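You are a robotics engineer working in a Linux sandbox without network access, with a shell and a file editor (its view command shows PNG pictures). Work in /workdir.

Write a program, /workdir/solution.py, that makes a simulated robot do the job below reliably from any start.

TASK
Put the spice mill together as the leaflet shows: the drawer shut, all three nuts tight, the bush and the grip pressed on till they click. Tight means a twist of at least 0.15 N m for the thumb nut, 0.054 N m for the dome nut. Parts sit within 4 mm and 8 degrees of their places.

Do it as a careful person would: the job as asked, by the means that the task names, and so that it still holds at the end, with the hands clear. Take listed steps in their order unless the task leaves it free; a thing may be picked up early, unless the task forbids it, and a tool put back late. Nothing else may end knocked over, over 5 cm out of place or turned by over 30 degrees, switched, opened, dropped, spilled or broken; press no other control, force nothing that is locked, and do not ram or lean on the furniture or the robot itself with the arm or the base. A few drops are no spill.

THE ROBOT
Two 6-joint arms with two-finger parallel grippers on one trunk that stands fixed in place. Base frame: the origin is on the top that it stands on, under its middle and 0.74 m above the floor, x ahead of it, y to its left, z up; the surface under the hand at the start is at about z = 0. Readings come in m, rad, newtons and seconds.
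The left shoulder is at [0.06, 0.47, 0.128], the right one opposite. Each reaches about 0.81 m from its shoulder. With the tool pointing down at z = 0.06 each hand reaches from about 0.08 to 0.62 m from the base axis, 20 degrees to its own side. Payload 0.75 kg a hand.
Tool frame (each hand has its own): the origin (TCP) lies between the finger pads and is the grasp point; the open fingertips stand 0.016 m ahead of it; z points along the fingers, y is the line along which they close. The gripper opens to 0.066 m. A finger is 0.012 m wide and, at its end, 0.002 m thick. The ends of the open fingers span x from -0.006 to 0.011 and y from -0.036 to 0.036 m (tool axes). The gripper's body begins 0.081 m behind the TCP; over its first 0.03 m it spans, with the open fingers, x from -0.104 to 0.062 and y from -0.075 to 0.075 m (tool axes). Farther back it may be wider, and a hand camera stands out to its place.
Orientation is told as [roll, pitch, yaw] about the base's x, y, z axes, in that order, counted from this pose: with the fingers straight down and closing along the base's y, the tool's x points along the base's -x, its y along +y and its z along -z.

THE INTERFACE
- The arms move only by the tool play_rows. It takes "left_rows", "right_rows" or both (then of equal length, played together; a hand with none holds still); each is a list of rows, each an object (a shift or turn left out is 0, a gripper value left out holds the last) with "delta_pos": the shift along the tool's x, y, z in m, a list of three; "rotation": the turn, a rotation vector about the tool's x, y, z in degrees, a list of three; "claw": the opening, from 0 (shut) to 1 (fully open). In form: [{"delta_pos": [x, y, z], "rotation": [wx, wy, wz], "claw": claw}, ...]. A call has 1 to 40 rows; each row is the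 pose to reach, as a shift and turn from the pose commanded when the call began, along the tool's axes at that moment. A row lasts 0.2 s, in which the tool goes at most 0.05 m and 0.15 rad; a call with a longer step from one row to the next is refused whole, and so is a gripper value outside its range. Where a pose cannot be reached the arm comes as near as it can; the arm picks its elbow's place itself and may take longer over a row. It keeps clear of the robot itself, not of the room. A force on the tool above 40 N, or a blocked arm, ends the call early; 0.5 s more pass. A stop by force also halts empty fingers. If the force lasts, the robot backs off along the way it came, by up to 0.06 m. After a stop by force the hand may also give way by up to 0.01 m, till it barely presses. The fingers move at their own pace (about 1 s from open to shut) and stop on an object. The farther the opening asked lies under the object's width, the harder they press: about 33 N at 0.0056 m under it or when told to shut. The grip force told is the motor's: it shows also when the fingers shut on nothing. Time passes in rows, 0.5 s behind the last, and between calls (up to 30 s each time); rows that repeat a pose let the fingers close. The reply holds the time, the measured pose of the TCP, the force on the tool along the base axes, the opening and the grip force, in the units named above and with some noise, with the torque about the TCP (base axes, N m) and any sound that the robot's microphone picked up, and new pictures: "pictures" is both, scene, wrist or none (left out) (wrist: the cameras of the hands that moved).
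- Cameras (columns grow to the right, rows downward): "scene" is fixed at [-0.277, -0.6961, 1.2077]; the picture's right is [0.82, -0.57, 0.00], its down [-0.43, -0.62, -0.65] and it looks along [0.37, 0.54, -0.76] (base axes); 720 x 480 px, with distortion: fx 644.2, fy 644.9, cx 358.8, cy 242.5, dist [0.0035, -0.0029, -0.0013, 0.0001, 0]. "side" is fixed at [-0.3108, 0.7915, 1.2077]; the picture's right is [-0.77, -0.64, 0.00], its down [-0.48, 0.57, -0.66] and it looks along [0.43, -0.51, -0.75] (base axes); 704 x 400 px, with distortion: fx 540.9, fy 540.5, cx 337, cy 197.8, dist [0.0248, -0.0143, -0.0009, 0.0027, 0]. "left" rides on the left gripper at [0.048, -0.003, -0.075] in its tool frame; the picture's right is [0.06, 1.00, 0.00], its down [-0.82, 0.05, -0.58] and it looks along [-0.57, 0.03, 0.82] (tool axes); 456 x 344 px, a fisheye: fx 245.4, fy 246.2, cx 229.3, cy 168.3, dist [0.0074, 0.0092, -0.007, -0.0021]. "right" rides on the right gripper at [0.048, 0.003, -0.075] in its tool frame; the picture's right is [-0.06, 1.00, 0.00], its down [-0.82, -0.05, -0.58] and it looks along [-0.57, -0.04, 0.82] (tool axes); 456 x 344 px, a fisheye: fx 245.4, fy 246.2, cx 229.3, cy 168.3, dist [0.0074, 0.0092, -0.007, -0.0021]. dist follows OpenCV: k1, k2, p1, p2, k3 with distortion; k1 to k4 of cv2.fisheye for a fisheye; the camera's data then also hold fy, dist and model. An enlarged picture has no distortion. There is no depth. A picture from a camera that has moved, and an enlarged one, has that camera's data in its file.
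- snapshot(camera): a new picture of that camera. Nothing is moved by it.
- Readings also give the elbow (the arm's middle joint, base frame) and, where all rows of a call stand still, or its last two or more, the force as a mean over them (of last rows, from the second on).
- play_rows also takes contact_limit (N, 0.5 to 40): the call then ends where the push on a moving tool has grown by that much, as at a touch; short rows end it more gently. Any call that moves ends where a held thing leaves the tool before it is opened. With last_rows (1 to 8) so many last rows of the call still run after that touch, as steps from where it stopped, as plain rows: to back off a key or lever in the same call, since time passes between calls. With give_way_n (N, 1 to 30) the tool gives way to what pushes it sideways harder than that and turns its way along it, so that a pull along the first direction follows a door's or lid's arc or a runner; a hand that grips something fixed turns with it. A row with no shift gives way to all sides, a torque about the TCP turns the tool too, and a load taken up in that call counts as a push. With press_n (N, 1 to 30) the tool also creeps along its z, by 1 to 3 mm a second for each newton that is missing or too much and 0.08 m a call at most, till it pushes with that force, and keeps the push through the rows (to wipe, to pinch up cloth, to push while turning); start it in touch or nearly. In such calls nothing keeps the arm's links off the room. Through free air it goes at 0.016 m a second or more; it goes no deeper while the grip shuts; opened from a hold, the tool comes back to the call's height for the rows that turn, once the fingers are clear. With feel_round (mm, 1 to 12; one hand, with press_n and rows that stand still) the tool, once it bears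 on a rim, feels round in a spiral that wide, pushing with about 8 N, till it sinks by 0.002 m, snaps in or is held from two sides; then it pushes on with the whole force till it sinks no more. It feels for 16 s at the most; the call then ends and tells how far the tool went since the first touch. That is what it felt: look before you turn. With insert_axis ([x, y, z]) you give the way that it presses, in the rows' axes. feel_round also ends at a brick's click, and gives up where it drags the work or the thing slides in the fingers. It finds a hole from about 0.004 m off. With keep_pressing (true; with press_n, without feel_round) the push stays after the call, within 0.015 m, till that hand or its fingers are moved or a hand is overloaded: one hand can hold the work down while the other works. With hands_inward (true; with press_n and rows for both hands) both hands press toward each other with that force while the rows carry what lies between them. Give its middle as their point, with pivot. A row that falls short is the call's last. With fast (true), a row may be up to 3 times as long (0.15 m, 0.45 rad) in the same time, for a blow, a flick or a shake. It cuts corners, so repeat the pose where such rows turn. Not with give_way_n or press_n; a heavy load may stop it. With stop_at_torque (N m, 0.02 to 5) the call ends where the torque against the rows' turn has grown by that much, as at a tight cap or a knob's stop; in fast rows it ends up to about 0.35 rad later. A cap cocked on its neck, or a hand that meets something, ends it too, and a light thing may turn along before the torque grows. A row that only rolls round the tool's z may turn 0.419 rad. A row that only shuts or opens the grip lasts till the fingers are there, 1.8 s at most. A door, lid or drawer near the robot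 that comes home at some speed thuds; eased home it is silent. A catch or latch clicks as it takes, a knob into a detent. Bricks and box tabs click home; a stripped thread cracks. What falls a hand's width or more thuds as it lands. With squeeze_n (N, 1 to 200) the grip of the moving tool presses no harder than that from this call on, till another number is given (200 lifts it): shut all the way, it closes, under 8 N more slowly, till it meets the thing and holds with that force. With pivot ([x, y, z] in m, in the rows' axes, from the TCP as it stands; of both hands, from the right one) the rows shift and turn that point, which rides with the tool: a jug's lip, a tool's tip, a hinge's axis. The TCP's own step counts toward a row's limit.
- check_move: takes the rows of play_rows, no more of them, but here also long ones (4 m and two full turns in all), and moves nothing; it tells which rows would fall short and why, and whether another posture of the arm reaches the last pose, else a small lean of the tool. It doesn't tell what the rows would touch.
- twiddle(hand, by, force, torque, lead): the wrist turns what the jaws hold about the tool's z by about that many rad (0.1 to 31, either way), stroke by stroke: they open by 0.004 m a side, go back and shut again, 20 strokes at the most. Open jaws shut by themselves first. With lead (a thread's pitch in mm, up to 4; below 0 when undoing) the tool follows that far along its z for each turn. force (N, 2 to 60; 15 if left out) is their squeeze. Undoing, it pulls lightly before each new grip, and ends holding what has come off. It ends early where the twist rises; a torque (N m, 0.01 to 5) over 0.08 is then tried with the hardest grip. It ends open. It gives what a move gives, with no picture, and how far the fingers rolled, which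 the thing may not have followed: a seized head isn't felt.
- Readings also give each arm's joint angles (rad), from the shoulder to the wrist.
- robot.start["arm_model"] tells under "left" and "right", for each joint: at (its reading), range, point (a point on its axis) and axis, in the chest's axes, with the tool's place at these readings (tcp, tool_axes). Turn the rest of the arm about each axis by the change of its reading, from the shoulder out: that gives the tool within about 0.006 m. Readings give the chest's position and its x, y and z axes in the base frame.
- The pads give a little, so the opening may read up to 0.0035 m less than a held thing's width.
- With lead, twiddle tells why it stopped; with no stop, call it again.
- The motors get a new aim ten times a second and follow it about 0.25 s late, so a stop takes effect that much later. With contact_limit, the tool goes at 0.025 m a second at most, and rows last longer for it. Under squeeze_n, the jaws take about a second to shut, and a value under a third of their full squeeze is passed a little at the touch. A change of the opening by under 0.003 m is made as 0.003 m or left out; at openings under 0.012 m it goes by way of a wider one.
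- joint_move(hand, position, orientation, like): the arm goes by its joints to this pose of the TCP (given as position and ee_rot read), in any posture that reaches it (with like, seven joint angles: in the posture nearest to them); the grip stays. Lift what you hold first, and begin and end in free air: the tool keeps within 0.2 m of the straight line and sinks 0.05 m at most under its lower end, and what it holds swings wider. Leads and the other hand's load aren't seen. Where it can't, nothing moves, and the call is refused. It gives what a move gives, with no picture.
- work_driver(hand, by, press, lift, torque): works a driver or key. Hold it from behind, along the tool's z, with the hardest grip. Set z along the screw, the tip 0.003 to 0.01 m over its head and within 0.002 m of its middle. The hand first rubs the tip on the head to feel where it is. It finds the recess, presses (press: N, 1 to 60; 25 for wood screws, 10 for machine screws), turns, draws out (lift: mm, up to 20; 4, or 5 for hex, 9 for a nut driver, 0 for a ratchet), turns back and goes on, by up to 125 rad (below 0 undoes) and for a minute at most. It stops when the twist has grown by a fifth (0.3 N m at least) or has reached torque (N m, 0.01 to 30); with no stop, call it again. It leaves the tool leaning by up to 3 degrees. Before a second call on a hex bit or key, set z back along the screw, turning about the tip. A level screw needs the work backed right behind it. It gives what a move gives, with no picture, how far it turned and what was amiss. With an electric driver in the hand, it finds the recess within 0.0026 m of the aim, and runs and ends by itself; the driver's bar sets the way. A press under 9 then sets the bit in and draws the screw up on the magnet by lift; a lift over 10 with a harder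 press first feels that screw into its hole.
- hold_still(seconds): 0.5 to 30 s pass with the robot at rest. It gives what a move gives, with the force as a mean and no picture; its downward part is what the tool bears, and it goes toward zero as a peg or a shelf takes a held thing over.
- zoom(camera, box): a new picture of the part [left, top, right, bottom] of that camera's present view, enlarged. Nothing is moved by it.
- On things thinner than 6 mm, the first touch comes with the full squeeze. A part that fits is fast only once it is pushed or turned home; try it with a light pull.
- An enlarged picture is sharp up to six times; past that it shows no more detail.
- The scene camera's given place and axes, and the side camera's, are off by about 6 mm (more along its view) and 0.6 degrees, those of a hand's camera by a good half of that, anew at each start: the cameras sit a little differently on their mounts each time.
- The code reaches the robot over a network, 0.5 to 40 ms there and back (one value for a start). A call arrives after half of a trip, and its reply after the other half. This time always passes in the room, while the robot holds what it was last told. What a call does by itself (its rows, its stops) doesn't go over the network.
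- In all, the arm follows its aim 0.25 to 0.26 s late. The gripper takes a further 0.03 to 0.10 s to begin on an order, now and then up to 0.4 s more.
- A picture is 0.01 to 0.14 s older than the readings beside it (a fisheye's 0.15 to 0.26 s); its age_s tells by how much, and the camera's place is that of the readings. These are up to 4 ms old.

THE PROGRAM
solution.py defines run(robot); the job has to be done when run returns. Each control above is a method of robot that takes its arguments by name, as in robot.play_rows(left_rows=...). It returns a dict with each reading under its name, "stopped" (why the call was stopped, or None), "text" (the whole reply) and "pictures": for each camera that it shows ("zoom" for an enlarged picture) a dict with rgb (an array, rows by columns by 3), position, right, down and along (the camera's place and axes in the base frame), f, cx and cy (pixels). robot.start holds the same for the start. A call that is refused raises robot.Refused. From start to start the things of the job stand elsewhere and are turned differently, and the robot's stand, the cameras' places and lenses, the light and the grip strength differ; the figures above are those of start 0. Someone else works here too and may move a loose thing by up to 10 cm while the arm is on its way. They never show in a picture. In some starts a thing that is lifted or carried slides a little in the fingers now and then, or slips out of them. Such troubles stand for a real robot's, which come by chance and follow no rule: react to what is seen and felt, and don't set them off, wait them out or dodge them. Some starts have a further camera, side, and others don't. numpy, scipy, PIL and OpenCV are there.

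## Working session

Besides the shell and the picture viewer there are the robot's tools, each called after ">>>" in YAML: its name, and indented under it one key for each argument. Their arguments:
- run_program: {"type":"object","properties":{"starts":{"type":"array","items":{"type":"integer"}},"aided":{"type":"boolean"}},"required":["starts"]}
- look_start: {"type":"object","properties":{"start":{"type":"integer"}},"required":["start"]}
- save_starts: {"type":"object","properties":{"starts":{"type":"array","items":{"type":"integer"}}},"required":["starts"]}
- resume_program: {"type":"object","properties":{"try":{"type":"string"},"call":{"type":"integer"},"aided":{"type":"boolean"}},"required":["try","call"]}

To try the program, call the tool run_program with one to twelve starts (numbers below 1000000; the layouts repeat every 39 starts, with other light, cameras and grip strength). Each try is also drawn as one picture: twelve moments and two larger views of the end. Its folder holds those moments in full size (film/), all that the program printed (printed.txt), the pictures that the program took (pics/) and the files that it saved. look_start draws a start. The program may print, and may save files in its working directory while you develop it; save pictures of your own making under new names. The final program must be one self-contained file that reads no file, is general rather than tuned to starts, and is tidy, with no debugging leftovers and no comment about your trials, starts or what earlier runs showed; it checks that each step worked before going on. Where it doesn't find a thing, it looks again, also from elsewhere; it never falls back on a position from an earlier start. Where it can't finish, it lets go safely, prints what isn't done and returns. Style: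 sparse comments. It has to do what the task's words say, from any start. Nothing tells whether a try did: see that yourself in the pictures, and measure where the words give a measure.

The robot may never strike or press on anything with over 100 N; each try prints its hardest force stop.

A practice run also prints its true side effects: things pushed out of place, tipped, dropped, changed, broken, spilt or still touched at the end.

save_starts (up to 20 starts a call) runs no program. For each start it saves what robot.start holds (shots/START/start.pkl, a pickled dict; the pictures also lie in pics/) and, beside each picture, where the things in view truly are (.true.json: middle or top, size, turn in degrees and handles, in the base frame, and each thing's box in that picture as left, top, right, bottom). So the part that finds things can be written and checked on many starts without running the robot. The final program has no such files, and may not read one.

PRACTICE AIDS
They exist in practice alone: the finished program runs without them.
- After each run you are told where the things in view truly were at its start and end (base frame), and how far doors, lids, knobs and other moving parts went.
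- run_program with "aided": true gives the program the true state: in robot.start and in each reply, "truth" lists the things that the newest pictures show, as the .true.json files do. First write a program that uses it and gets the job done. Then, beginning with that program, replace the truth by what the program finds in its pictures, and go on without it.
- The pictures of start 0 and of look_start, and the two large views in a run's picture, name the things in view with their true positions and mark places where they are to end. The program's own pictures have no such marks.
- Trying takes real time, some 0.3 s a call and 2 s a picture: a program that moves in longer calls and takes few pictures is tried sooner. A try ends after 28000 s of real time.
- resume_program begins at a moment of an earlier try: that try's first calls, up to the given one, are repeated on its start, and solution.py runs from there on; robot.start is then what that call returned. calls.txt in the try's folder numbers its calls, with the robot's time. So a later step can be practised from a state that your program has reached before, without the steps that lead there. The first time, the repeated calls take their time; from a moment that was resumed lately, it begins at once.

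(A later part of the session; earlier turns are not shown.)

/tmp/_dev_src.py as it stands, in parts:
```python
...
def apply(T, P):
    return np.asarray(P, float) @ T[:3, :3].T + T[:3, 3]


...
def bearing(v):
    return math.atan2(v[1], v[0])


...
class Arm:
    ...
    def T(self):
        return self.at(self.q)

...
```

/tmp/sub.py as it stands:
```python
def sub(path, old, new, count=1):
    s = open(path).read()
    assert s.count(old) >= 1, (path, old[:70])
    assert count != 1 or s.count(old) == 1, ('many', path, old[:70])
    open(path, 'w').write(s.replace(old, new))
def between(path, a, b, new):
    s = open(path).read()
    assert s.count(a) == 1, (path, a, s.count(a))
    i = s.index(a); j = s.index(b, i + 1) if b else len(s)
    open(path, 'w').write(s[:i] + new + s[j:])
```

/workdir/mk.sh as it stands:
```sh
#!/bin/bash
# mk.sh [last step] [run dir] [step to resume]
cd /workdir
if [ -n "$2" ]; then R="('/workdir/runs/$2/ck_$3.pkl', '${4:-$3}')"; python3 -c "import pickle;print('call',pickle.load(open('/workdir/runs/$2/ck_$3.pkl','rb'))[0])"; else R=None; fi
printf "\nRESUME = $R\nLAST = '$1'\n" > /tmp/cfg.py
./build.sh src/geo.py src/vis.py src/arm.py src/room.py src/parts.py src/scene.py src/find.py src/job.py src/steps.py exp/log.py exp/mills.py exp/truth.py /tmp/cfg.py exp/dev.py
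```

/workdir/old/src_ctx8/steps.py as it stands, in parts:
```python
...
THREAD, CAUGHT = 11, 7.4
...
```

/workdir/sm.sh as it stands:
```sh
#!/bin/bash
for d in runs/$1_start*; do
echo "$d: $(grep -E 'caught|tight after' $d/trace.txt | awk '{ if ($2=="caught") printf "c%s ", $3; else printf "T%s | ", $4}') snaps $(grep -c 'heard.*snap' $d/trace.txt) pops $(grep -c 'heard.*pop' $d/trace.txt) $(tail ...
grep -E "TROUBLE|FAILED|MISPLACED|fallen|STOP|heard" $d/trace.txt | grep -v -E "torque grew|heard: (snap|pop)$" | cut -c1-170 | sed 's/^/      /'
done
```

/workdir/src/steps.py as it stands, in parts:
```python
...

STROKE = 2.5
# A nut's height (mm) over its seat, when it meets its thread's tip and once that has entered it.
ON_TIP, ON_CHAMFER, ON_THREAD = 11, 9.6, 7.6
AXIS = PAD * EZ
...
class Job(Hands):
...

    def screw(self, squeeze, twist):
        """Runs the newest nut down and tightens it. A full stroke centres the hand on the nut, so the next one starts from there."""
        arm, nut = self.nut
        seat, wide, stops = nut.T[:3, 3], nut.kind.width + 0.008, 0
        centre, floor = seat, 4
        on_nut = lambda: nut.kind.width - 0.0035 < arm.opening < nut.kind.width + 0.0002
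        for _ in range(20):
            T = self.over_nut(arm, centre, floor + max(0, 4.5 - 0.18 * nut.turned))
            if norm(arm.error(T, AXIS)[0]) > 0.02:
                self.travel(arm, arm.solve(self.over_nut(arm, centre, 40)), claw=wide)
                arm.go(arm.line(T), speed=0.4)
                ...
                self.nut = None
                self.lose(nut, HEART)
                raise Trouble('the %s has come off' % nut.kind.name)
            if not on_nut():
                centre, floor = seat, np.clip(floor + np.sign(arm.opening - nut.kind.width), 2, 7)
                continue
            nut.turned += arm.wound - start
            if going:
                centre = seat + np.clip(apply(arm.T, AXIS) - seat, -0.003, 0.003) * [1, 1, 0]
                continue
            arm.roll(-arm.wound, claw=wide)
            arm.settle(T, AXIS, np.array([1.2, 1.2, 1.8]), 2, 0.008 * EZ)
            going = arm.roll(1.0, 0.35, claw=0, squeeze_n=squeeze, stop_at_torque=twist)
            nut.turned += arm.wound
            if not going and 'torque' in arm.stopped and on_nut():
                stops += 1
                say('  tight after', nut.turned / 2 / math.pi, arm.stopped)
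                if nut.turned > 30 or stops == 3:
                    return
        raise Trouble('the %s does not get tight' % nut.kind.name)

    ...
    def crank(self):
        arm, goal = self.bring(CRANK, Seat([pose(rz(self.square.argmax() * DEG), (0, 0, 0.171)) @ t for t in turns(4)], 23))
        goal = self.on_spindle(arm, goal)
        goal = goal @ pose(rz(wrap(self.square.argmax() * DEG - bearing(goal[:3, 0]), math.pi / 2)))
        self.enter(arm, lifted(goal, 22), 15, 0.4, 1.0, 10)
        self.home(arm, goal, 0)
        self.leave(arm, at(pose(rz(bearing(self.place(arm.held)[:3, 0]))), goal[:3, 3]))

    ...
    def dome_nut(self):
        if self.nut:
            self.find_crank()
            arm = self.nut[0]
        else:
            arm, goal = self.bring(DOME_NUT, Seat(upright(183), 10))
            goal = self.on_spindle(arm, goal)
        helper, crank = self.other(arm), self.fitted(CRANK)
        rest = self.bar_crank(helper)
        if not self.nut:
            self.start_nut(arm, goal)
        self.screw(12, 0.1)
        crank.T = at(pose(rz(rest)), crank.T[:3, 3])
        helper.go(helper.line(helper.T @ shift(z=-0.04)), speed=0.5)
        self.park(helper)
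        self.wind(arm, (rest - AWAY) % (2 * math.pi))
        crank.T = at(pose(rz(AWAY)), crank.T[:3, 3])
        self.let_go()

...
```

```bash
cd /workdir && cp -r src old/src_ctx9 && cat > /tmp/e.py <<'EOF'
exec(open('/tmp/sub.py').read())
p='/workdir/src/steps.py'
sub(p,"STROKE = 2.5\n","STROKE, THREAD = 2.5, 32\n")
sub(p,'''    def screw(self, squeeze, twist):
        """Runs the newest nut down and tightens it. A full stroke centres the hand on the nut, so the next one starts from there."""
''','''    def screw(self, squeeze, twist, idle=0.0):
        """Runs the newest nut down and tightens it, while its bolt turns along by idle. An early stop counts only if it lasts."""
''')
sub(p,'''                centre = seat + np.clip(apply(arm.T, AXIS) - seat, -0.003, 0.003) * [1, 1, 0]
''','''                centre, stops = seat + np.clip(apply(arm.T, AXIS) - seat, -0.003, 0.003) * [1, 1, 0], 0
''')
sub(p,"if nut.turned > 30 or stops == 3:","if nut.turned > THREAD + idle or stops == 3:")
sub(p,"        self.screw(12, 0.1)\n","        self.screw(12, 0.1, (bearing(crank.T[:3, 0]) - rest) % (2 * math.pi))\n")
EOF
python3 /tmp/e.py && diff old/src_ctx9/steps.py src/steps.py; ./mk.sh x
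```

```text
5c5
< STROKE = 2.5
---
> STROKE, THREAD = 2.5, 32
196,197c196,197
<     def screw(self, squeeze, twist):
<         """Runs the newest nut down and tightens it. A full stroke centres the hand on the nut, so the next one starts from there."""
---
>     def screw(self, squeeze, twist, idle=0.0):
>         """Runs the newest nut down and tightens it, while its bolt turns along by idle. An early stop counts only if it lasts."""
221c221
<                 centre = seat + np.clip(apply(arm.T, AXIS) - seat, -0.003, 0.003) * [1, 1, 0]
---
>                 centre, stops = seat + np.clip(apply(arm.T, AXIS) - seat, -0.003, 0.003) * [1, 1, 0], 0
230c230
<                 if nut.turned > 30 or stops == 3:
---
>                 if nut.turned > THREAD + idle or stops == 3:
354c354
<         self.screw(12, 0.1)
---
>         self.screw(12, 0.1, (bearing(crank.T[:3, 0]) - rest) % (2 * math.pi))
```

>>> run_program:
  starts: [54,56,62,65,67,68,69,70,71,92,111,116]
  aided: true

```text
start 54: the program ran to its end; ended at 1179 s after 826 calls; force stops 0; side effects: none; picture: runs/038_start54/film.png
truly, at the start (base frame, m): mill drawer middle [0.107, 0.14, 0.021], turned 108.0 degrees; grinding spindle middle [0.303, 0.357, 0.01], turned -129.0 degrees; grinding ring middle [0.083, 0.246, 0.01], turned 120.0 degrees; brass hopper middle [0.492, 0.33, 0.018], turned 92.0 degrees; mill bridge middle [0.425, 0.46, 0.006], turned 109.0 degrees; spacer middle [0.446, -0.159, 0.006], turned 38.0 degrees; notched collar middle [0.311, -0.335, 0.005], turned 41.0 degrees; mill crank middle [0.368, -0.169, 0.012], turned 118.0 degrees; thumb nut middle [0.463, 0.034, 0.007], turned 158.0 degrees; thumb nut middle [0.32, -0.414, 0.007], turned 116.0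 degrees; nylon bush middle [0.152, -0.235, 0.009], turned 155.0 degrees; dome nut middle [0.3, -0.203, 0.01], turned -41.0 degrees; crank grip middle [0.162, -0.15, 0.013], turned -34.0 degrees; spindle block middle [0.445, 0.2, 0.011], turned -90.0 degrees; leaflet middle [0.666, -0.093, 0.133], turned -77.0 degrees
truly, at the end (base frame, m): mill drawer middle [0.313, 0.001, 0.033], turned -90.0 degrees; grinding spindle middle [0.335, 0.0, 0.125], turned 179.0 degrees; grinding ring middle [0.335, -0.001, 0.097], turned -150.0 degrees; brass hopper middle [0.335, -0.002, 0.112], turned 151.0 degrees; mill bridge middle [0.335, 0.0, 0.137], turned 90.0 degrees; notched collar middle [0.335, 0.0, 0.167], turned -24.0 degrees; mill crank middle [0.334, -0.04, 0.181], turned -91.0 degrees; thumb nut middle [0.335, 0.062, 0.147], turned -75.0 degrees; thumb nut middle [0.335, -0.062, 0.147], turned -59.0 degrees; nylon bush middle [0.335, 0.0, 0.143], turned 53.0 degrees; dome nut middle [0.334, -0.001, 0.193], turned -91.0 degrees; crank grip middle [0.333, -0.082, 0.193], turned 152.0 degrees; spindle block middle [0.445, 0.2, 0.011], turned -90.0 degrees

start 56: the program ran to its end; ended at 2403 s after 1044 calls; force stops 0; side effects: none; picture: runs/038_start56/film.png
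truly, at the start (base frame, m): mill drawer middle [0.149, 0.052, 0.021], turned -161.0 degrees; grinding spindle middle [0.409, -0.025, 0.011], turned -124.0 degrees; grinding ring middle [0.43, 0.105, 0.01], turned -158.0 degrees; brass hopper middle [0.01, 0.269, 0.018], turned -8.0 degrees; mill bridge middle [0.208, 0.454, 0.006], turned -56.0 degrees; spacer middle [0.293, -0.11, 0.006], turned 129.0 degrees; notched collar middle [0.25, -0.298, 0.005], turned 158.0 degrees; mill crank middle [0.082, -0.178, 0.012], turned 150.0 degrees; thumb nut middle [0.446, 0.004, 0.007], turned -69.0 degrees; thumb nut middle [0.318, 0.181, 0.007], turned -15.0 degrees; nylon bush middle [0.25, -0.22, 0.009], turned 172.0 degrees; dome nut middle [0.172, -0.097, 0.01], turned 35.0 degrees; crank grip middle [0.352, -0.141, 0.013], turned 24.0 degrees; spindle block middle [0.395, 0.25, 0.011], turned -90.0 degrees; leaflet middle [0.613, -0.017, 0.133], turned -79.0 degrees
truly, at the end (base frame, m): mill drawer middle [0.263, 0.051, 0.033], turned -90.0 degrees; grinding spindle middle [0.285, 0.05, 0.125], turned -1.0 degrees; grinding ring middle [0.285, 0.049, 0.097], turned 176.0 degrees; brass hopper middle [0.286, 0.049, 0.112], turned -140.0 degrees; mill bridge middle [0.285, 0.049, 0.137], turned 90.0 degrees; spacer middle [0.293, -0.11, 0.006], turned 129.0 degrees; notched collar middle [0.25, -0.298, 0.005], turned 158.0 degrees; mill crank middle [0.082, -0.178, 0.012], turned 150.0 degrees; thumb nut middle [0.285, -0.011, 0.147], turned 118.0 degrees; thumb nut middle [0.285, 0.112, 0.147], turned 133.0 degrees; nylon bush middle [0.25, -0.22, 0.009], turned 172.0 degrees; dome nut middle [0.172, -0.097, 0.01], turned 35.0 degrees; crank grip middle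 [0.352, -0.141, 0.013], turned 24.0 degrees; spindle block middle [0.395, 0.25, 0.011], turned -90.0 degrees; leaflet middle [0.613, -0.017, 0.133], turned -79.0 degrees

start 62: the program ran to its end; ended at 1479 s after 1178 calls; force stops 0; side effects: none; picture: runs/038_start62/film.png
truly, at the start (base frame, m): mill drawer middle [0.241, 0.412, 0.021], turned 173.0 degrees; grinding spindle middle [0.207, 0.175, 0.01], turned 46.0 degrees; grinding ring middle [0.491, -0.127, 0.01], turned 125.0 degrees; brass hopper middle [0.53, 0.235, 0.018], turned 90.0 degrees; mill bridge middle [0.102, 0.029, 0.006], turned -92.0 degrees; spacer middle [0.199, -0.105, 0.006], turned -176.0 degrees; notched collar middle [0.113, -0.228, 0.005], turned 179.0 degrees; mill crank middle [0.307, -0.301, 0.012], turned 101.0 degrees; thumb nut middle [0.167, -0.041, 0.007], turned -178.0 degrees; thumb nut middle [0.044, -0.255, 0.007], turned -8.0 degrees; nylon bush middle [0.391, -0.336, 0.009], turned -155.0 degrees; dome nut middle [0.285, -0.385, 0.01], turned -156.0 degrees; crank grip middle [0.493, -0.308, 0.013], turned -89.0 degrees; spindle block middle [0.445, 0.1, 0.011], turned -90.0 degrees; leaflet middle [0.652, -0.153, 0.133], turned -89.0 degrees
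truly, at the end (base frame, m): mill drawer middle [0.313, -0.099, 0.033], turned -90.0 degrees; grinding spindle middle [0.311, -0.072, 0.105], turned 40.0 degrees; grinding ring middle [0.491, -0.127, 0.01], turned 125.0 degrees; brass hopper middle [0.53, 0.235, 0.018], turned 90.0 degrees; mill bridge middle [0.102, 0.029, 0.006], turned -92.0 degrees; spacer middle [0.179, 0.059, 0.006], turned -177.0 degrees; notched collar middle [0.113, -0.228, 0.005], turned 179.0 degrees; mill crank middle [0.307, -0.301, 0.012], turned 101.0 degrees; thumb nut middle [0.167, -0.041, 0.007], turned -178.0 degrees; thumb nut middle [0.044, -0.255, 0.007], turned -8.0 degrees; nylon bush middle [0.391, -0.336, 0.009], turned -155.0 degrees; dome nut middle [0.285, -0.385, 0.01], turned -156.0 degrees; crank grip middle [0.493, -0.308, 0.013], turned -89.0 degrees; oregano jar middle [0.725, -0.66, 0.046], turned -76.0 degrees; leaflet middle [0.652, -0.153, 0.133], turned -89.0 degrees

start 65: the program ran to its end; ended at 1490 s after 1005 calls; force stops 0; side effects: none; picture: runs/038_start65/film.png
truly, at the start (base frame, m): mill drawer middle [0.18, 0.279, 0.021], turned 146.0 degrees; grinding spindle middle [0.067, 0.266, 0.01], turned 23.0 degrees; grinding ring middle [0.408, 0.587, 0.01], turned -12.0 degrees; brass hopper middle [0.454, 0.15, 0.018], turned 42.0 degrees; mill bridge middle [0.514, 0.447, 0.006], turned 40.0 degrees; spacer middle [0.28, 0.244, 0.006], turned -5.0 degrees; notched collar middle [0.265, -0.081, 0.005], turned -36.0 degrees; mill crank middle [0.362, -0.133, 0.012], turned 137.0 degrees; thumb nut middle [0.232, 0.068, 0.007], turned 50.0 degrees; thumb nut middle [0.079, 0.044, 0.007], turned 96.0 degrees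; nylon bush middle [0.239, -0.213, 0.009], turned -125.0 degrees; dome nut middle [0.196, 0.118, 0.01], turned 24.0 degrees; crank grip middle [0.178, -0.277, 0.013], turned -146.0 degrees; spindle block middle [0.445, 0.3, 0.011], turned -90.0 degrees; leaflet middle [0.658, 0.052, 0.133], turned -82.0 degrees
truly, at the end (base frame, m): mill drawer middle [0.312, 0.1, 0.033], turned -90.0 degrees; grinding spindle middle [0.335, 0.1, 0.125], turned 178.0 degrees; grinding ring middle [0.335, 0.099, 0.097], turned -2.0 degrees; brass hopper middle [0.336, 0.099, 0.112], turned 90.0 degrees; mill bridge middle [0.336, 0.1, 0.137], turned -90.0 degrees; spacer middle [0.336, 0.1, 0.157], turned -58.0 degrees; notched collar middle [0.336, 0.1, 0.167], turned -49.0 degrees; mill crank middle [0.335, 0.061, 0.182], turned -91.0 degrees; thumb nut middle [0.335, 0.038, 0.147], turned 5.0 degrees; thumb nut middle [0.335, 0.162, 0.147], turned -158.0 degrees; nylon bush middle [0.336, 0.1, 0.143], turned -166.0 degrees; dome nut middle [0.336, 0.1, 0.193], turned 72.0 degrees; crank grip middle [0.334, 0.02, 0.194], turned -68.0 degrees; spindle block middle [0.445, 0.3, 0.011], turned -90.0 degrees

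start 67: the program ran to its end; ended at 1432 s after 1053 calls; force stops 1, the hardest at 52 N; side effects: none; picture: runs/038_start67/film.png
truly, at the start (base frame, m): mill drawer middle [0.214, 0.427, 0.021], turned -7.0 degrees; grinding spindle middle [0.393, 0.332, 0.01], turned -46.0 degrees; grinding ring middle [0.117, 0.289, 0.01], turned -124.0 degrees; brass hopper middle [0.582, 0.392, 0.018], turned 157.0 degrees; mill bridge middle [0.324, 0.614, 0.006], turned -88.0 degrees; spacer middle [0.333, -0.151, 0.006], turned 8.0 degrees; notched collar middle [0.27, -0.195, 0.005], turned 123.0 degrees; mill crank middle [0.463, -0.165, 0.012], turned 9.0 degrees; thumb nut middle [0.436, -0.078, 0.007], turned 26.0 degrees; thumb nut middle [0.229, -0.305, 0.007], turned 149.0 degrees; nylon bush middle [0.158, 0.17, 0.009], turned -79.0 degrees; dome nut middle [0.362, 0.217, 0.01], turned 15.0 degrees; crank grip middle [0.284, -0.12, 0.013], turned -43.0 degrees; spindle block middle [0.445, 0.3, 0.011], turned -90.0 degrees; leaflet middle [0.658, 0.026, 0.133], turned -97.0 degrees
truly, at the end (base frame, m): mill drawer middle [0.313, 0.099, 0.033], turned -90.0 degrees; grinding spindle middle [0.334, 0.1, 0.125], turned 90.0 degrees; grinding ring middle [0.335, 0.099, 0.097], turned -40.0 degrees; brass hopper middle [0.336, 0.099, 0.112], turned 63.0 degrees; mill bridge middle [0.335, 0.1, 0.137], turned 90.0 degrees; spacer middle [0.335, 0.1, 0.157], turned -77.0 degrees; notched collar middle [0.334, 0.1, 0.167], turned 126.0 degrees; mill crank middle [0.335, 0.061, 0.181], turned -90.0 degrees; thumb nut middle [0.335, 0.162, 0.147], turned 133.0 degrees; thumb nut middle [0.335, 0.038, 0.147], turned -153.0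 degrees; nylon bush middle [0.335, 0.1, 0.143], turned -56.0 degrees; dome nut middle [0.334, 0.1, 0.193], turned 101.0 degrees; crank grip middle [0.335, 0.019, 0.194], turned 157.0 degrees; spindle block middle [0.445, 0.3, 0.011], turned -90.0 degrees

start 68: the program ran to its end; ended at 1634 s after 1189 calls; force stops 0; side effects: none; picture: runs/038_start68/film.png
truly, at the start (base frame, m): mill drawer middle [0.116, -0.013, 0.021], turned 10.0 degrees; grinding spindle middle [0.271, 0.133, 0.01], turned -21.0 degrees; grinding ring middle [0.236, 0.205, 0.01], turned 5.0 degrees; brass hopper middle [0.536, 0.367, 0.018], turned 165.0 degrees; mill bridge middle [0.263, 0.336, 0.006], turned 25.0 degrees; spacer middle [0.427, -0.155, 0.006], turned 155.0 degrees; notched collar middle [0.507, 0.059, 0.005], turned -98.0 degrees; mill crank middle [0.269, -0.293, 0.012], turned -74.0 degrees; thumb nut middle [0.263, -0.486, 0.007], turned -116.0 degrees; thumb nut middle [0.372, -0.219, 0.007], turned 177.0 degrees; nylon bush middle [0.367, 0.178, 0.009], turned -95.0 degrees; dome nut middle [0.482, -0.036, 0.01], turned -111.0 degrees; crank grip middle [0.438, -0.316, 0.013], turned -67.0 degrees; spindle block middle [0.445, 0.2, 0.011], turned -90.0 degrees; leaflet middle [0.669, 0.07, 0.133], turned -83.0 degrees
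truly, at the end (base frame, m): mill drawer middle [0.313, -0.001, 0.033], turned -90.0 degrees; grinding spindle middle [0.334, 0.0, 0.125], turned 86.0 degrees; grinding ring middle [0.336, 0.0, 0.097], turned -99.0 degrees; brass hopper middle [0.336, -0.001, 0.112], turned 45.0 degrees; mill bridge middle [0.334, 0.0, 0.137], turned -90.0 degrees; spacer middle [0.334, 0.0, 0.157], turned 179.0 degrees; notched collar middle [0.333, 0.0, 0.167], turned -102.0 degrees; mill crank middle [0.334, -0.039, 0.182], turned -89.0 degrees; thumb nut middle [0.335, -0.062, 0.147], turned 70.0 degrees; thumb nut middle [0.335, 0.062, 0.147], turned -106.0 degrees; nylon bush middle [0.334, 0.0, 0.143], turned -139.0 degrees; dome nut middle [0.333, 0.0, 0.193], turned 178.0 degrees; crank grip middle [0.334, -0.081, 0.194], turned -50.0 degrees; spindle block middle [0.445, 0.2, 0.011], turned -90.0 degrees

start 69: the program ran to its end; ended at 1282 s after 924 calls; force stops 0; side effects: none; picture: runs/038_start69/film.png
truly, at the start (base frame, m): mill drawer middle [0.32, 0.26, 0.021], turned -79.0 degrees; grinding spindle middle [0.493, 0.448, 0.01], turned 170.0 degrees; grinding ring middle [0.199, 0.187, 0.01], turned 148.0 degrees; brass hopper middle [0.223, 0.438, 0.018], turned 152.0 degrees; mill bridge middle [0.337, 0.618, 0.006], turned 98.0 degrees; spacer middle [0.228, 0.037, 0.006], turned 65.0 degrees; notched collar middle [0.227, -0.343, 0.005], turned 107.0 degrees; mill crank middle [0.396, -0.19, 0.012], turned -163.0 degrees; thumb nut middle [0.14, 0.038, 0.007], turned -94.0 degrees; thumb nut middle [0.255, -0.068, 0.007], turned -5.0 degrees; nylon bush middle [0.301, -0.165, 0.009], turned 53.0 degrees; dome nut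 middle [0.329, -0.321, 0.01], turned 20.0 degrees; crank grip middle [0.204, -0.202, 0.013], turned 139.0 degrees; spindle block middle [0.445, 0.3, 0.011], turned -90.0 degrees; leaflet middle [0.607, -0.003, 0.133], turned -84.0 degrees
truly, at the end (base frame, m): mill drawer middle [0.313, 0.099, 0.033], turned -90.0 degrees; grinding spindle middle [0.335, 0.099, 0.126], turned 90.0 degrees; grinding ring middle [0.335, 0.099, 0.097], turned 43.0 degrees; brass hopper middle [0.336, 0.098, 0.112], turned -60.0 degrees; mill bridge middle [0.335, 0.099, 0.137], turned -90.0 degrees; spacer middle [0.336, 0.099, 0.157], turned 45.0 degrees; notched collar middle [0.335, 0.099, 0.167], turned 40.0 degrees; mill crank middle [0.336, 0.06, 0.181], turned -89.0 degrees; thumb nut middle [0.335, 0.162, 0.147], turned 6.0 degrees; thumb nut middle [0.335, 0.038, 0.147], turned 131.0 degrees; nylon bush middle [0.335, 0.099, 0.143], turned 68.0 degrees; dome nut middle [0.336, 0.099, 0.193], turned 60.0 degrees; crank grip middle [0.337, 0.018, 0.193], turned -48.0 degrees; spindle block middle [0.445, 0.3, 0.011], turned -90.0 degrees

start 70: the program ran to its end; ended at 1825 s after 1331 calls; force stops 0; side effects: none; picture: runs/038_start70/film.png
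truly, at the start (base frame, m): mill drawer middle [0.163, -0.036, 0.021], turned 127.0 degrees; grinding spindle middle [0.473, -0.013, 0.01], turned -114.0 degrees; grinding ring middle [0.105, 0.161, 0.01], turned -20.0 degrees; brass hopper middle [0.297, 0.186, 0.018], turned 10.0 degrees; mill bridge middle [0.308, 0.375, 0.006], turned 112.0 degrees; spacer middle [0.446, -0.166, 0.006], turned 177.0 degrees; notched collar middle [0.328, -0.242, 0.005], turned -59.0 degrees; mill crank middle [0.352, -0.436, 0.012], turned 75.0 degrees; thumb nut middle [0.398, -0.231, 0.007], turned -97.0 degrees; thumb nut middle [0.371, 0.031, 0.007], turned -170.0 degrees; nylon bush middle [0.5, -0.156, 0.009], turned 75.0 degrees; dome nut middle [0.455, -0.218, 0.01], turned -26.0 degrees; crank grip middle [0.113, -0.237, 0.013], turned -46.0 degrees; split peas jar middle [0.715, 0.55, 0.09], turned -85.0 degrees
truly, at the end (base frame, m): mill drawer middle [0.313, -0.099, 0.033], turned -91.0 degrees; grinding spindle middle [0.335, -0.1, 0.125], turned 71.0 degrees; grinding ring middle [0.336, -0.1, 0.097], turned -34.0 degrees; brass hopper middle [0.337, -0.099, 0.112], turned -19.0 degrees; mill bridge middle [0.335, -0.099, 0.137], turned 91.0 degrees; spacer middle [0.335, -0.1, 0.157], turned 148.0 degrees; notched collar middle [0.335, -0.1, 0.167], turned -26.0 degrees; mill crank middle [0.348, -0.062, 0.18], turned 71.0 degrees; thumb nut middle [0.335, -0.162, 0.147], turned 72.0 degrees; thumb nut middle [0.335, -0.038, 0.147], turned 75.0 degrees; nylon bush middle [0.335, -0.099, 0.143], turned 106.0 degrees; dome nut middle [0.437, -0.106, 0.01], turned 41.0 degrees; crank grip middle [0.113, -0.237, 0.013], turned -46.0 degrees

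start 71: the program ran to its end; ended at 1365 s after 983 calls; force stops 2, the hardest at 49 N; side effects: none; picture: runs/038_start71/film.png
truly, at the start (base frame, m): mill drawer middle [0.2, 0.263, 0.021], turned -46.0 degrees; grinding spindle middle [0.315, 0.102, 0.01], turned -77.0 degrees; grinding ring middle [0.161, 0.153, 0.01], turned -156.0 degrees; brass hopper middle [0.311, 0.462, 0.018], turned -119.0 degrees; mill bridge middle [0.126, 0.025, 0.006], turned 120.0 degrees; spacer middle [0.49, -0.071, 0.006], turned -91.0 degrees; notched collar middle [0.296, -0.326, 0.005], turned -167.0 degrees; mill crank middle [0.371, -0.226, 0.012], turned 167.0 degrees; thumb nut middle [0.395, -0.161, 0.007], turned 153.0 degrees; thumb nut middle [0.199, -0.308, 0.007], turned -39.0 degrees; nylon bush middle [0.449, 0.015, 0.009], turned 43.0 degrees; dome nut middle [0.161, -0.232, 0.01], turned 69.0 degrees; crank grip middle [0.221, -0.247, 0.013], turned -165.0 degrees; spindle block middle [0.445, 0.2, 0.011], turned -90.0 degrees; leaflet middle [0.667, -0.039, 0.133], turned -96.0 degrees
truly, at the end (base frame, m): mill drawer middle [0.313, -0.001, 0.033], turned -90.0 degrees; grinding spindle middle [0.335, 0.0, 0.125], turned 91.0 degrees; grinding ring middle [0.336, -0.001, 0.097], turned -158.0 degrees; brass hopper middle [0.336, -0.002, 0.112], turned 3.0 degrees; mill bridge middle [0.335, 0.0, 0.137], turned 90.0 degrees; spacer middle [0.335, 0.0, 0.157], turned -75.0 degrees; notched collar middle [0.335, -0.001, 0.167], turned 125.0 degrees; mill crank middle [0.336, -0.039, 0.181], turned -90.0 degrees; thumb nut middle [0.335, 0.062, 0.147], turned -116.0 degrees; thumb nut middle [0.335, -0.062, 0.147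], turned 154.0 degrees; nylon bush middle [0.335, 0.0, 0.143], turned 74.0 degrees; dome nut middle [0.335, 0.0, 0.193], turned -24.0 degrees; crank grip middle [0.336, -0.081, 0.194], turned -156.0 degrees; spindle block middle [0.445, 0.2, 0.011], turned -90.0 degrees

start 92: the program ran to its end; ended at 1386 s after 1000 calls; force stops 0; side effects: none; picture: runs/038_start92/film.png
truly, at the start (base frame, m): mill drawer middle [0.166, 0.2, 0.021], turned -75.0 degrees; grinding spindle middle [0.31, 0.246, 0.01], turned 32.0 degrees; grinding ring middle [0.171, 0.319, 0.01], turned 88.0 degrees; brass hopper middle [0.361, 0.412, 0.018], turned 81.0 degrees; mill bridge middle [0.404, 0.55, 0.006], turned -29.0 degrees; spacer middle [0.248, -0.323, 0.006], turned 105.0 degrees; notched collar middle [0.241, -0.219, 0.005], turned -86.0 degrees; mill crank middle [0.398, -0.176, 0.012], turned -110.0 degrees; thumb nut middle [0.178, 0.073, 0.007], turned -164.0 degrees; thumb nut middle [0.296, -0.086, 0.007], turned -11.0 degrees; nylon bush middle [0.4, 0.081, 0.009], turned -155.0 degrees; dome nut middle [0.199, -0.296, 0.01], turned -27.0 degrees; crank grip middle [0.137, -0.28, 0.013], turned -10.0 degrees; spindle block middle [0.395, 0.25, 0.011], turned -90.0 degrees; leaflet middle [0.583, -0.046, 0.133], turned -84.0 degrees
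truly, at the end (base frame, m): mill drawer middle [0.263, 0.051, 0.033], turned -90.0 degrees; grinding spindle middle [0.286, 0.05, 0.125], turned 0.0 degrees; grinding ring middle [0.285, 0.049, 0.097], turned 163.0 degrees; brass hopper middle [0.285, 0.049, 0.112], turned -140.0 degrees; mill bridge middle [0.286, 0.049, 0.137], turned -90.0 degrees; spacer middle [0.286, 0.049, 0.157], turned 47.0 degrees; notched collar middle [0.286, 0.049, 0.167], turned -2.0 degrees; mill crank middle [0.286, 0.01, 0.181], turned -90.0 degrees; thumb nut middle [0.285, -0.012, 0.147], turned -20.0 degrees; thumb nut middle [0.285, 0.112, 0.147], turned 14.0 degrees; nylon bush middle [0.286, 0.049, 0.143], turned -133.0 degrees; dome nut middle [0.286, 0.049, 0.193], turned -68.0 degrees; crank grip middle [0.287, -0.032, 0.193], turned -17.0 degrees; spindle block middle [0.395, 0.25, 0.011], turned -90.0 degrees

start 111: the program ran to its end; ended at 1357 s after 964 calls; force stops 0; side effects: none; picture: runs/038_start111/film.png
truly, at the start (base frame, m): mill drawer middle [0.196, -0.008, 0.021], turned 102.0 degrees; grinding spindle middle [0.495, 0.184, 0.01], turned -141.0 degrees; grinding ring middle [0.243, 0.527, 0.01], turned 95.0 degrees; brass hopper middle [0.355, 0.501, 0.018], turned -64.0 degrees; mill bridge middle [0.196, 0.389, 0.006], turned -123.0 degrees; spacer middle [0.287, -0.119, 0.006], turned -114.0 degrees; notched collar middle [0.187, -0.32, 0.005], turned -45.0 degrees; mill crank middle [0.341, -0.2, 0.012], turned 105.0 degrees; thumb nut middle [0.215, 0.148, 0.007], turned 129.0 degrees; thumb nut middle [0.13, -0.253, 0.007], turned -114.0 degrees; nylon bush middle [0.447, -0.061, 0.009], turned -105.0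 degrees; dome nut middle [0.47, 0.085, 0.01], turned -44.0 degrees; crank grip middle [0.426, -0.156, 0.013], turned 49.0 degrees; spindle block middle [0.445, 0.3, 0.011], turned -90.0 degrees; leaflet middle [0.677, 0.054, 0.133], turned -99.0 degrees
truly, at the end (base frame, m): mill drawer middle [0.313, 0.1, 0.033], turned -90.0 degrees; grinding spindle middle [0.336, 0.1, 0.125], turned -91.0 degrees; grinding ring middle [0.335, 0.099, 0.097], turned -83.0 degrees; brass hopper middle [0.336, 0.098, 0.112], turned 71.0 degrees; mill bridge middle [0.335, 0.1, 0.137], turned -91.0 degrees; spacer middle [0.336, 0.1, 0.157], turned -96.0 degrees; notched collar middle [0.335, 0.1, 0.167], turned -162.0 degrees; mill crank middle [0.335, 0.061, 0.182], turned -92.0 degrees; thumb nut middle [0.335, 0.162, 0.147], turned 170.0 degrees; thumb nut middle [0.335, 0.038, 0.147], turned -36.0 degrees; nylon bush middle [0.335, 0.1, 0.143], turned -175.0 degrees; dome nut middle [0.336, 0.1, 0.193], turned 6.0 degrees; crank grip middle [0.334, 0.019, 0.194], turned -79.0 degrees; spindle block middle [0.445, 0.3, 0.011], turned -90.0 degrees

start 116: the program ran to its end; ended at 1738 s after 1236 calls; force stops 0; side effects: none; picture: runs/038_start116/film.png
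truly, at the start (base frame, m): mill drawer middle [0.319, 0.318, 0.021], turned -89.0 degrees; grinding spindle middle [0.331, -0.077, 0.01], turned 129.0 degrees; grinding ring middle [0.219, 0.208, 0.01], turned -170.0 degrees; brass hopper middle [0.489, 0.071, 0.018], turned -178.0 degrees; mill bridge middle [0.558, 0.424, 0.006], turned 120.0 degrees; spacer middle [0.349, -0.293, 0.006], turned 35.0 degrees; notched collar middle [0.299, -0.194, 0.005], turned -110.0 degrees; mill crank middle [0.163, 0.097, 0.012], turned -2.0 degrees; thumb nut middle [0.487, -0.086, 0.007], turned -68.0 degrees; thumb nut middle [0.367, -0.349, 0.007], turned -114.0 degrees; nylon bush middle [0.18, -0.035, 0.009], turned -167.0 degrees; dome nut middle [0.185, -0.139, 0.01], turned 152.0 degrees; crank grip middle [0.091, 0.026, 0.013], turned 120.0 degrees; spindle block middle [0.445, 0.3, 0.011], turned -90.0 degrees; leaflet middle [0.676, 0.055, 0.133], turned -92.0 degrees
truly, at the end (base frame, m): mill drawer middle [0.313, 0.099, 0.033], turned -90.0 degrees; grinding spindle middle [0.335, 0.099, 0.125], turned 90.0 degrees; grinding ring middle [0.335, 0.099, 0.097], turned 82.0 degrees; brass hopper middle [0.335, 0.098, 0.112], turned -165.0 degrees; mill bridge middle [0.334, 0.099, 0.137], turned 90.0 degrees; spacer middle [0.335, 0.099, 0.157], turned 13.0 degrees; notched collar middle [0.334, 0.099, 0.167], turned 161.0 degrees; mill crank middle [0.335, 0.059, 0.181], turned -89.0 degrees; thumb nut middle [0.335, 0.162, 0.147], turned -106.0 degrees; thumb nut middle [0.335, 0.038, 0.147], turned -45.0 degrees; nylon bush middle [0.335, 0.099, 0.143], turned -138.0 degrees; dome nut middle [0.335, 0.099, 0.193], turned -92.0 degrees; crank grip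 middle [0.336, 0.018, 0.193], turned -155.0 degrees; spindle block middle [0.445, 0.3, 0.011], turned -90.0 degrees
```

```bash
cd /workdir && ./sm.sh 038
```

```text
runs/038_start111: c4.13 T5.25 | c5.31 T5.24 | c5.64 T5.68 |  snaps 2 pops 0 964 == end DONE t 1356.50
      752 STOP play_rows stopped in row 5 (left hand): the held thing left the tool; the commanded pose is now the measured one
      753 TROUBLE the dome nut slipped out of the fingers
      779 STOP play_rows stopped in row 5 (left hand): the held thing left the tool; the commanded pose is now the measured one
      780 TROUBLE the dome nut slipped out of the fingers
runs/038_start116: c4.17 T5.28 | c7.38 T5.29 | c6.07 T5.61 |  snaps 3 pops 1 1236 == end DONE t 1737.80
      590 TROUBLE the thumb nut has slid in the fingers
      872 STOP play_rows stopped in row 4 (right hand): the held thing left the tool; the commanded pose is now the measured one
      873 TROUBLE the dome nut slipped out of the fingers
      1217     heard: snap, pop
runs/038_start54: c6.92 T5.26 | c5.33 T5.18 | c6.79 T6.06 |  snaps 2 pops 0 826 == end DONE t 1179.10
runs/038_start56: c4.81 T5.23 | c0.69  snaps 0 pops 0 
      518 STOP play_rows stopped in row 5 (left hand): the held thing left the tool; the commanded pose is now the measured one
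      519 TROUBLE the thumb nut slipped out of the fingers
      642 TROUBLE the thumb nut does not get tight
      726 TROUBLE the thumb nut does not get tight
      791 TROUBLE the thumb nut does not get tight
      865 TROUBLE the thumb nut does not get tight
      921 TROUBLE the thumb nut does not get tight
      976 TROUBLE the thumb nut does not get tight
      1038 TROUBLE the thumb nut does not get tight
      1044 FAILED Traceback (most recent call last):
runs/038_start62:  snaps 0 pops 0 
      369   fallen? 4 0.54 1.36 60.00
      369 TROUBLE the spindle has fallen over
      1178 FAILED Traceback (most recent call last):
runs/038_start65: c3.08 T5.16 | c5.06 T5.19 | c4.89 T5.51 |  snaps 2 pops 0 1005 == end DONE t 1489.60
      350 TROUBLE the spindle does not go home
runs/038_start67: c4.68 T5.17 | c5.03 T5.28 | c6.41 T5.66 |  snaps 2 pops 0 1053 == end DONE t 1431.90
      909 STOP play_rows stopped in row 4 (left hand): the force on the tool passed its limit at 52 N (the readings are from after the stop); the commanded pose is now the meas
runs/038_start68: c4.77 T5.24 | c5.01 T5.25 | c3.99 T6.18 |  snaps 3 pops 1 1189 == end DONE t 1633.50
      827 TROUBLE the crank does not go in
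      987 STOP play_rows stopped in row 10 (right hand): the held thing left the tool; the commanded pose is now the measured one
runs/038_start69: c3.89 T5.35 | c4.99 T5.23 | c5.40 T5.68 |  snaps 2 pops 0 924 == end DONE t 1282.30
runs/038_start70: c5.34 T5.26 | c5.06 T5.30 |  snaps 1 pops 0 
      778 STOP play_rows stopped in row 5 (right hand): the held thing left the tool; the commanded pose is now the measured one
      778     heard: thud
      779 TROUBLE the dome nut slipped out of the fingers
      1331 FAILED Traceback (most recent call last):
runs/038_start71: c5.60 T5.30 | c4.74 T5.21 | c6.25 T6.01 |  snaps 2 pops 0 983 == end DONE t 1365.00
      289 STOP play_rows stopped in row 8 (left hand): the force on the tool passed its limit at 49 N (the readings are from after the stop); the commanded pose is now the meas
      291 STOP play_rows stopped in row 6 (left hand): the force on the tool passed its limit at 40 N (the readings are from after the stop); the commanded pose is now the meas
runs/038_start92: c4.25 T5.16 | c5.23 T5.20 | c5.15 T5.60 |  snaps 3 pops 1 1000 == end DONE t 1386.20
```

```bash
cd /workdir && awk '$1>=495 && $1<=650' runs/038_start56/trace.txt | grep -v -E "settle|hold\?" | cut -c1-150 | head -70
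```

```text
497 STOP play_rows stopped in row 4 (left hand): the torque grew by the amount asked; the commanded pose is now the measured one
498   roll False 0.07 M 0.00 F [ 1.7 -2.1 -0.2] tip [  0.36  60.86 144.02] 25.80
498   tight after 5.23 stopped in row 4 (left hand): the torque grew by the amount asked; the commanded pose is now the measured one
503   TRUE thumb nut [ -0.  62. 147.] 133.00 0 [0.14, 0.154] 
503 == 9 thumb_nut t 680.20
503   plan thumb nut 0.9s left final 5.64 [161.88 -49.04] [  0. -62.] lean [9, 9]
506   sight thumb nut 0.39 0.39 [-0.62  1.99  0.03] 0.00
518 STOP play_rows stopped in row 5 (left hand): the held thing left the tool; the commanded pose is now the measured one
519 TROUBLE the thumb nut slipped out of the fingers
531   blob [190.76 -27.33] thumb nut [195.83 -25.39   6.99]
531   look right []
531   plan thumb nut 9.8s left relay 2.20 [195.83 -25.39] [-163.25  -81.56] lean [15, 15]
535   sight thumb nut 0.00 0.03 [6.11 5.63 0.  ] 0.01
540   blob [118.48  23.65] thumb nut [116.24  23.07   6.97]
540   look left []
540   plan thumb nut 0.9s left final 2.76 [116.24  23.07] [  0. -62.] lean [0, 0]
543   sight thumb nut 0.37 0.37 [-0.07 -0.55 -0.01] 0.00
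559   hold 0.47 open 24.80 [ 1.63  0.33 -4.2  -0.41  0.31  0.  ]
561   frame 0.61 [ 0.24 -0.46 -0.04] [0.01 0.01 0.03]
575   feed 3 left -0.75 [ 0.71  0.76 -0.75  0.08 -0.37 -0.32] F [ 4.1 -8.4  1.3]
576   roll True 2.49 M 0.00 F [ 3.3 -8.   1.1] tip [  0.17 -63.01 148.4 ] 25.20
576   caught 0.69
580   roll True 2.48 M -0.01 F [ 1.6 -4.1  1.1] tip [ -0.12 -62.83 151.03] 25.20
584   roll True 2.49 M 0.02 F [ 0.9 -1.4 -0.6] tip [ -0.68 -63.05 148.96] 25.20
586   roll True 2.48 M -0.01 F [ 0.3 -1.6  0. ] tip [ -0.51 -62.29 148.66] 25.20
588   roll True 2.49 M 0.00 F [ 1.2 -1.5  0.9] tip [  0.45 -62.59 149.05] 25.20
593   roll True 2.49 M -0.02 F [-2.5  4.6 -0.5] tip [ -0.2  -62.02 146.74] 25.20
595   roll True 2.49 M 0.02 F [-3.1  6.7 -2.9] tip [ -0.57 -61.63 151.95] 16.70
599   roll True 2.50 M 0.05 F [0.9 1.2 0. ] tip [  0.1  -62.6  142.71] 25.20
601   roll True 2.49 M -0.01 F [ 0.6 -2.6  2. ] tip [ -0.41 -62.88 142.22] 25.50
605 STOP play_rows stopped in row 7 (left hand): the torque grew by the amount asked; the commanded pose is now the measured one
606   roll False -1.75 M -0.01 F [-1.3  3.9 -2. ] tip [ -4.55 -64.53 139.47] 25.20
610   roll True 1.01 M -0.02 F [ 1.8 -3.6  1.5] tip [ -0.31 -62.74 143.72] 25.80
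612   roll True 2.49 M 0.04 F [ 1.6 -3.3  1.7] tip [  0.52 -62.64 143.4 ] 25.20
614   roll True 2.49 M 0.01 F [ 2.2 -2.2  3.3] tip [ -0.06 -63.09 143.2 ] 25.20
616   roll True 2.49 M 0.01 F [ 1.  -0.4 -0.2] tip [  0.01 -62.5  143.1 ] 25.20
618   roll True 2.49 M 0.00 F [ 1.8 -2.   3. ] tip [ -0.19 -62.78 144.1 ] 25.20
620   roll True 2.49 M -0.03 F [ 1.2 -2.1  1.6] tip [  0.29 -62.87 142.99] 25.20
622   roll True 2.49 M 0.01 F [ 0.8 -1.1  1.9] tip [ -0.48 -62.58 142.9 ] 25.20
630   roll True 2.49 M -0.03 F [ 1.8 -2.7  1.4] tip [ -0.88 -62.59 142.42] 25.20
632   roll True 2.49 M 0.01 F [0.1 0.1 0. ] tip [ -0.37 -61.94 143.61] 25.20
634   roll True 2.49 M 0.02 F [ 2.6 -4.7  5.2] tip [ -0.35 -62.7  142.7 ] 25.20
640   roll True 2.50 M -0.02 F [ 0.1 -0.2  0.4] tip [ -0.21 -62.47 139.71] 25.20
642   roll True 2.49 M 0.00 F [ 1.4 -4.6  1.6] tip [  0.23 -61.63 140.6 ] 25.20
642 TROUBLE the thumb nut does not get tight
```

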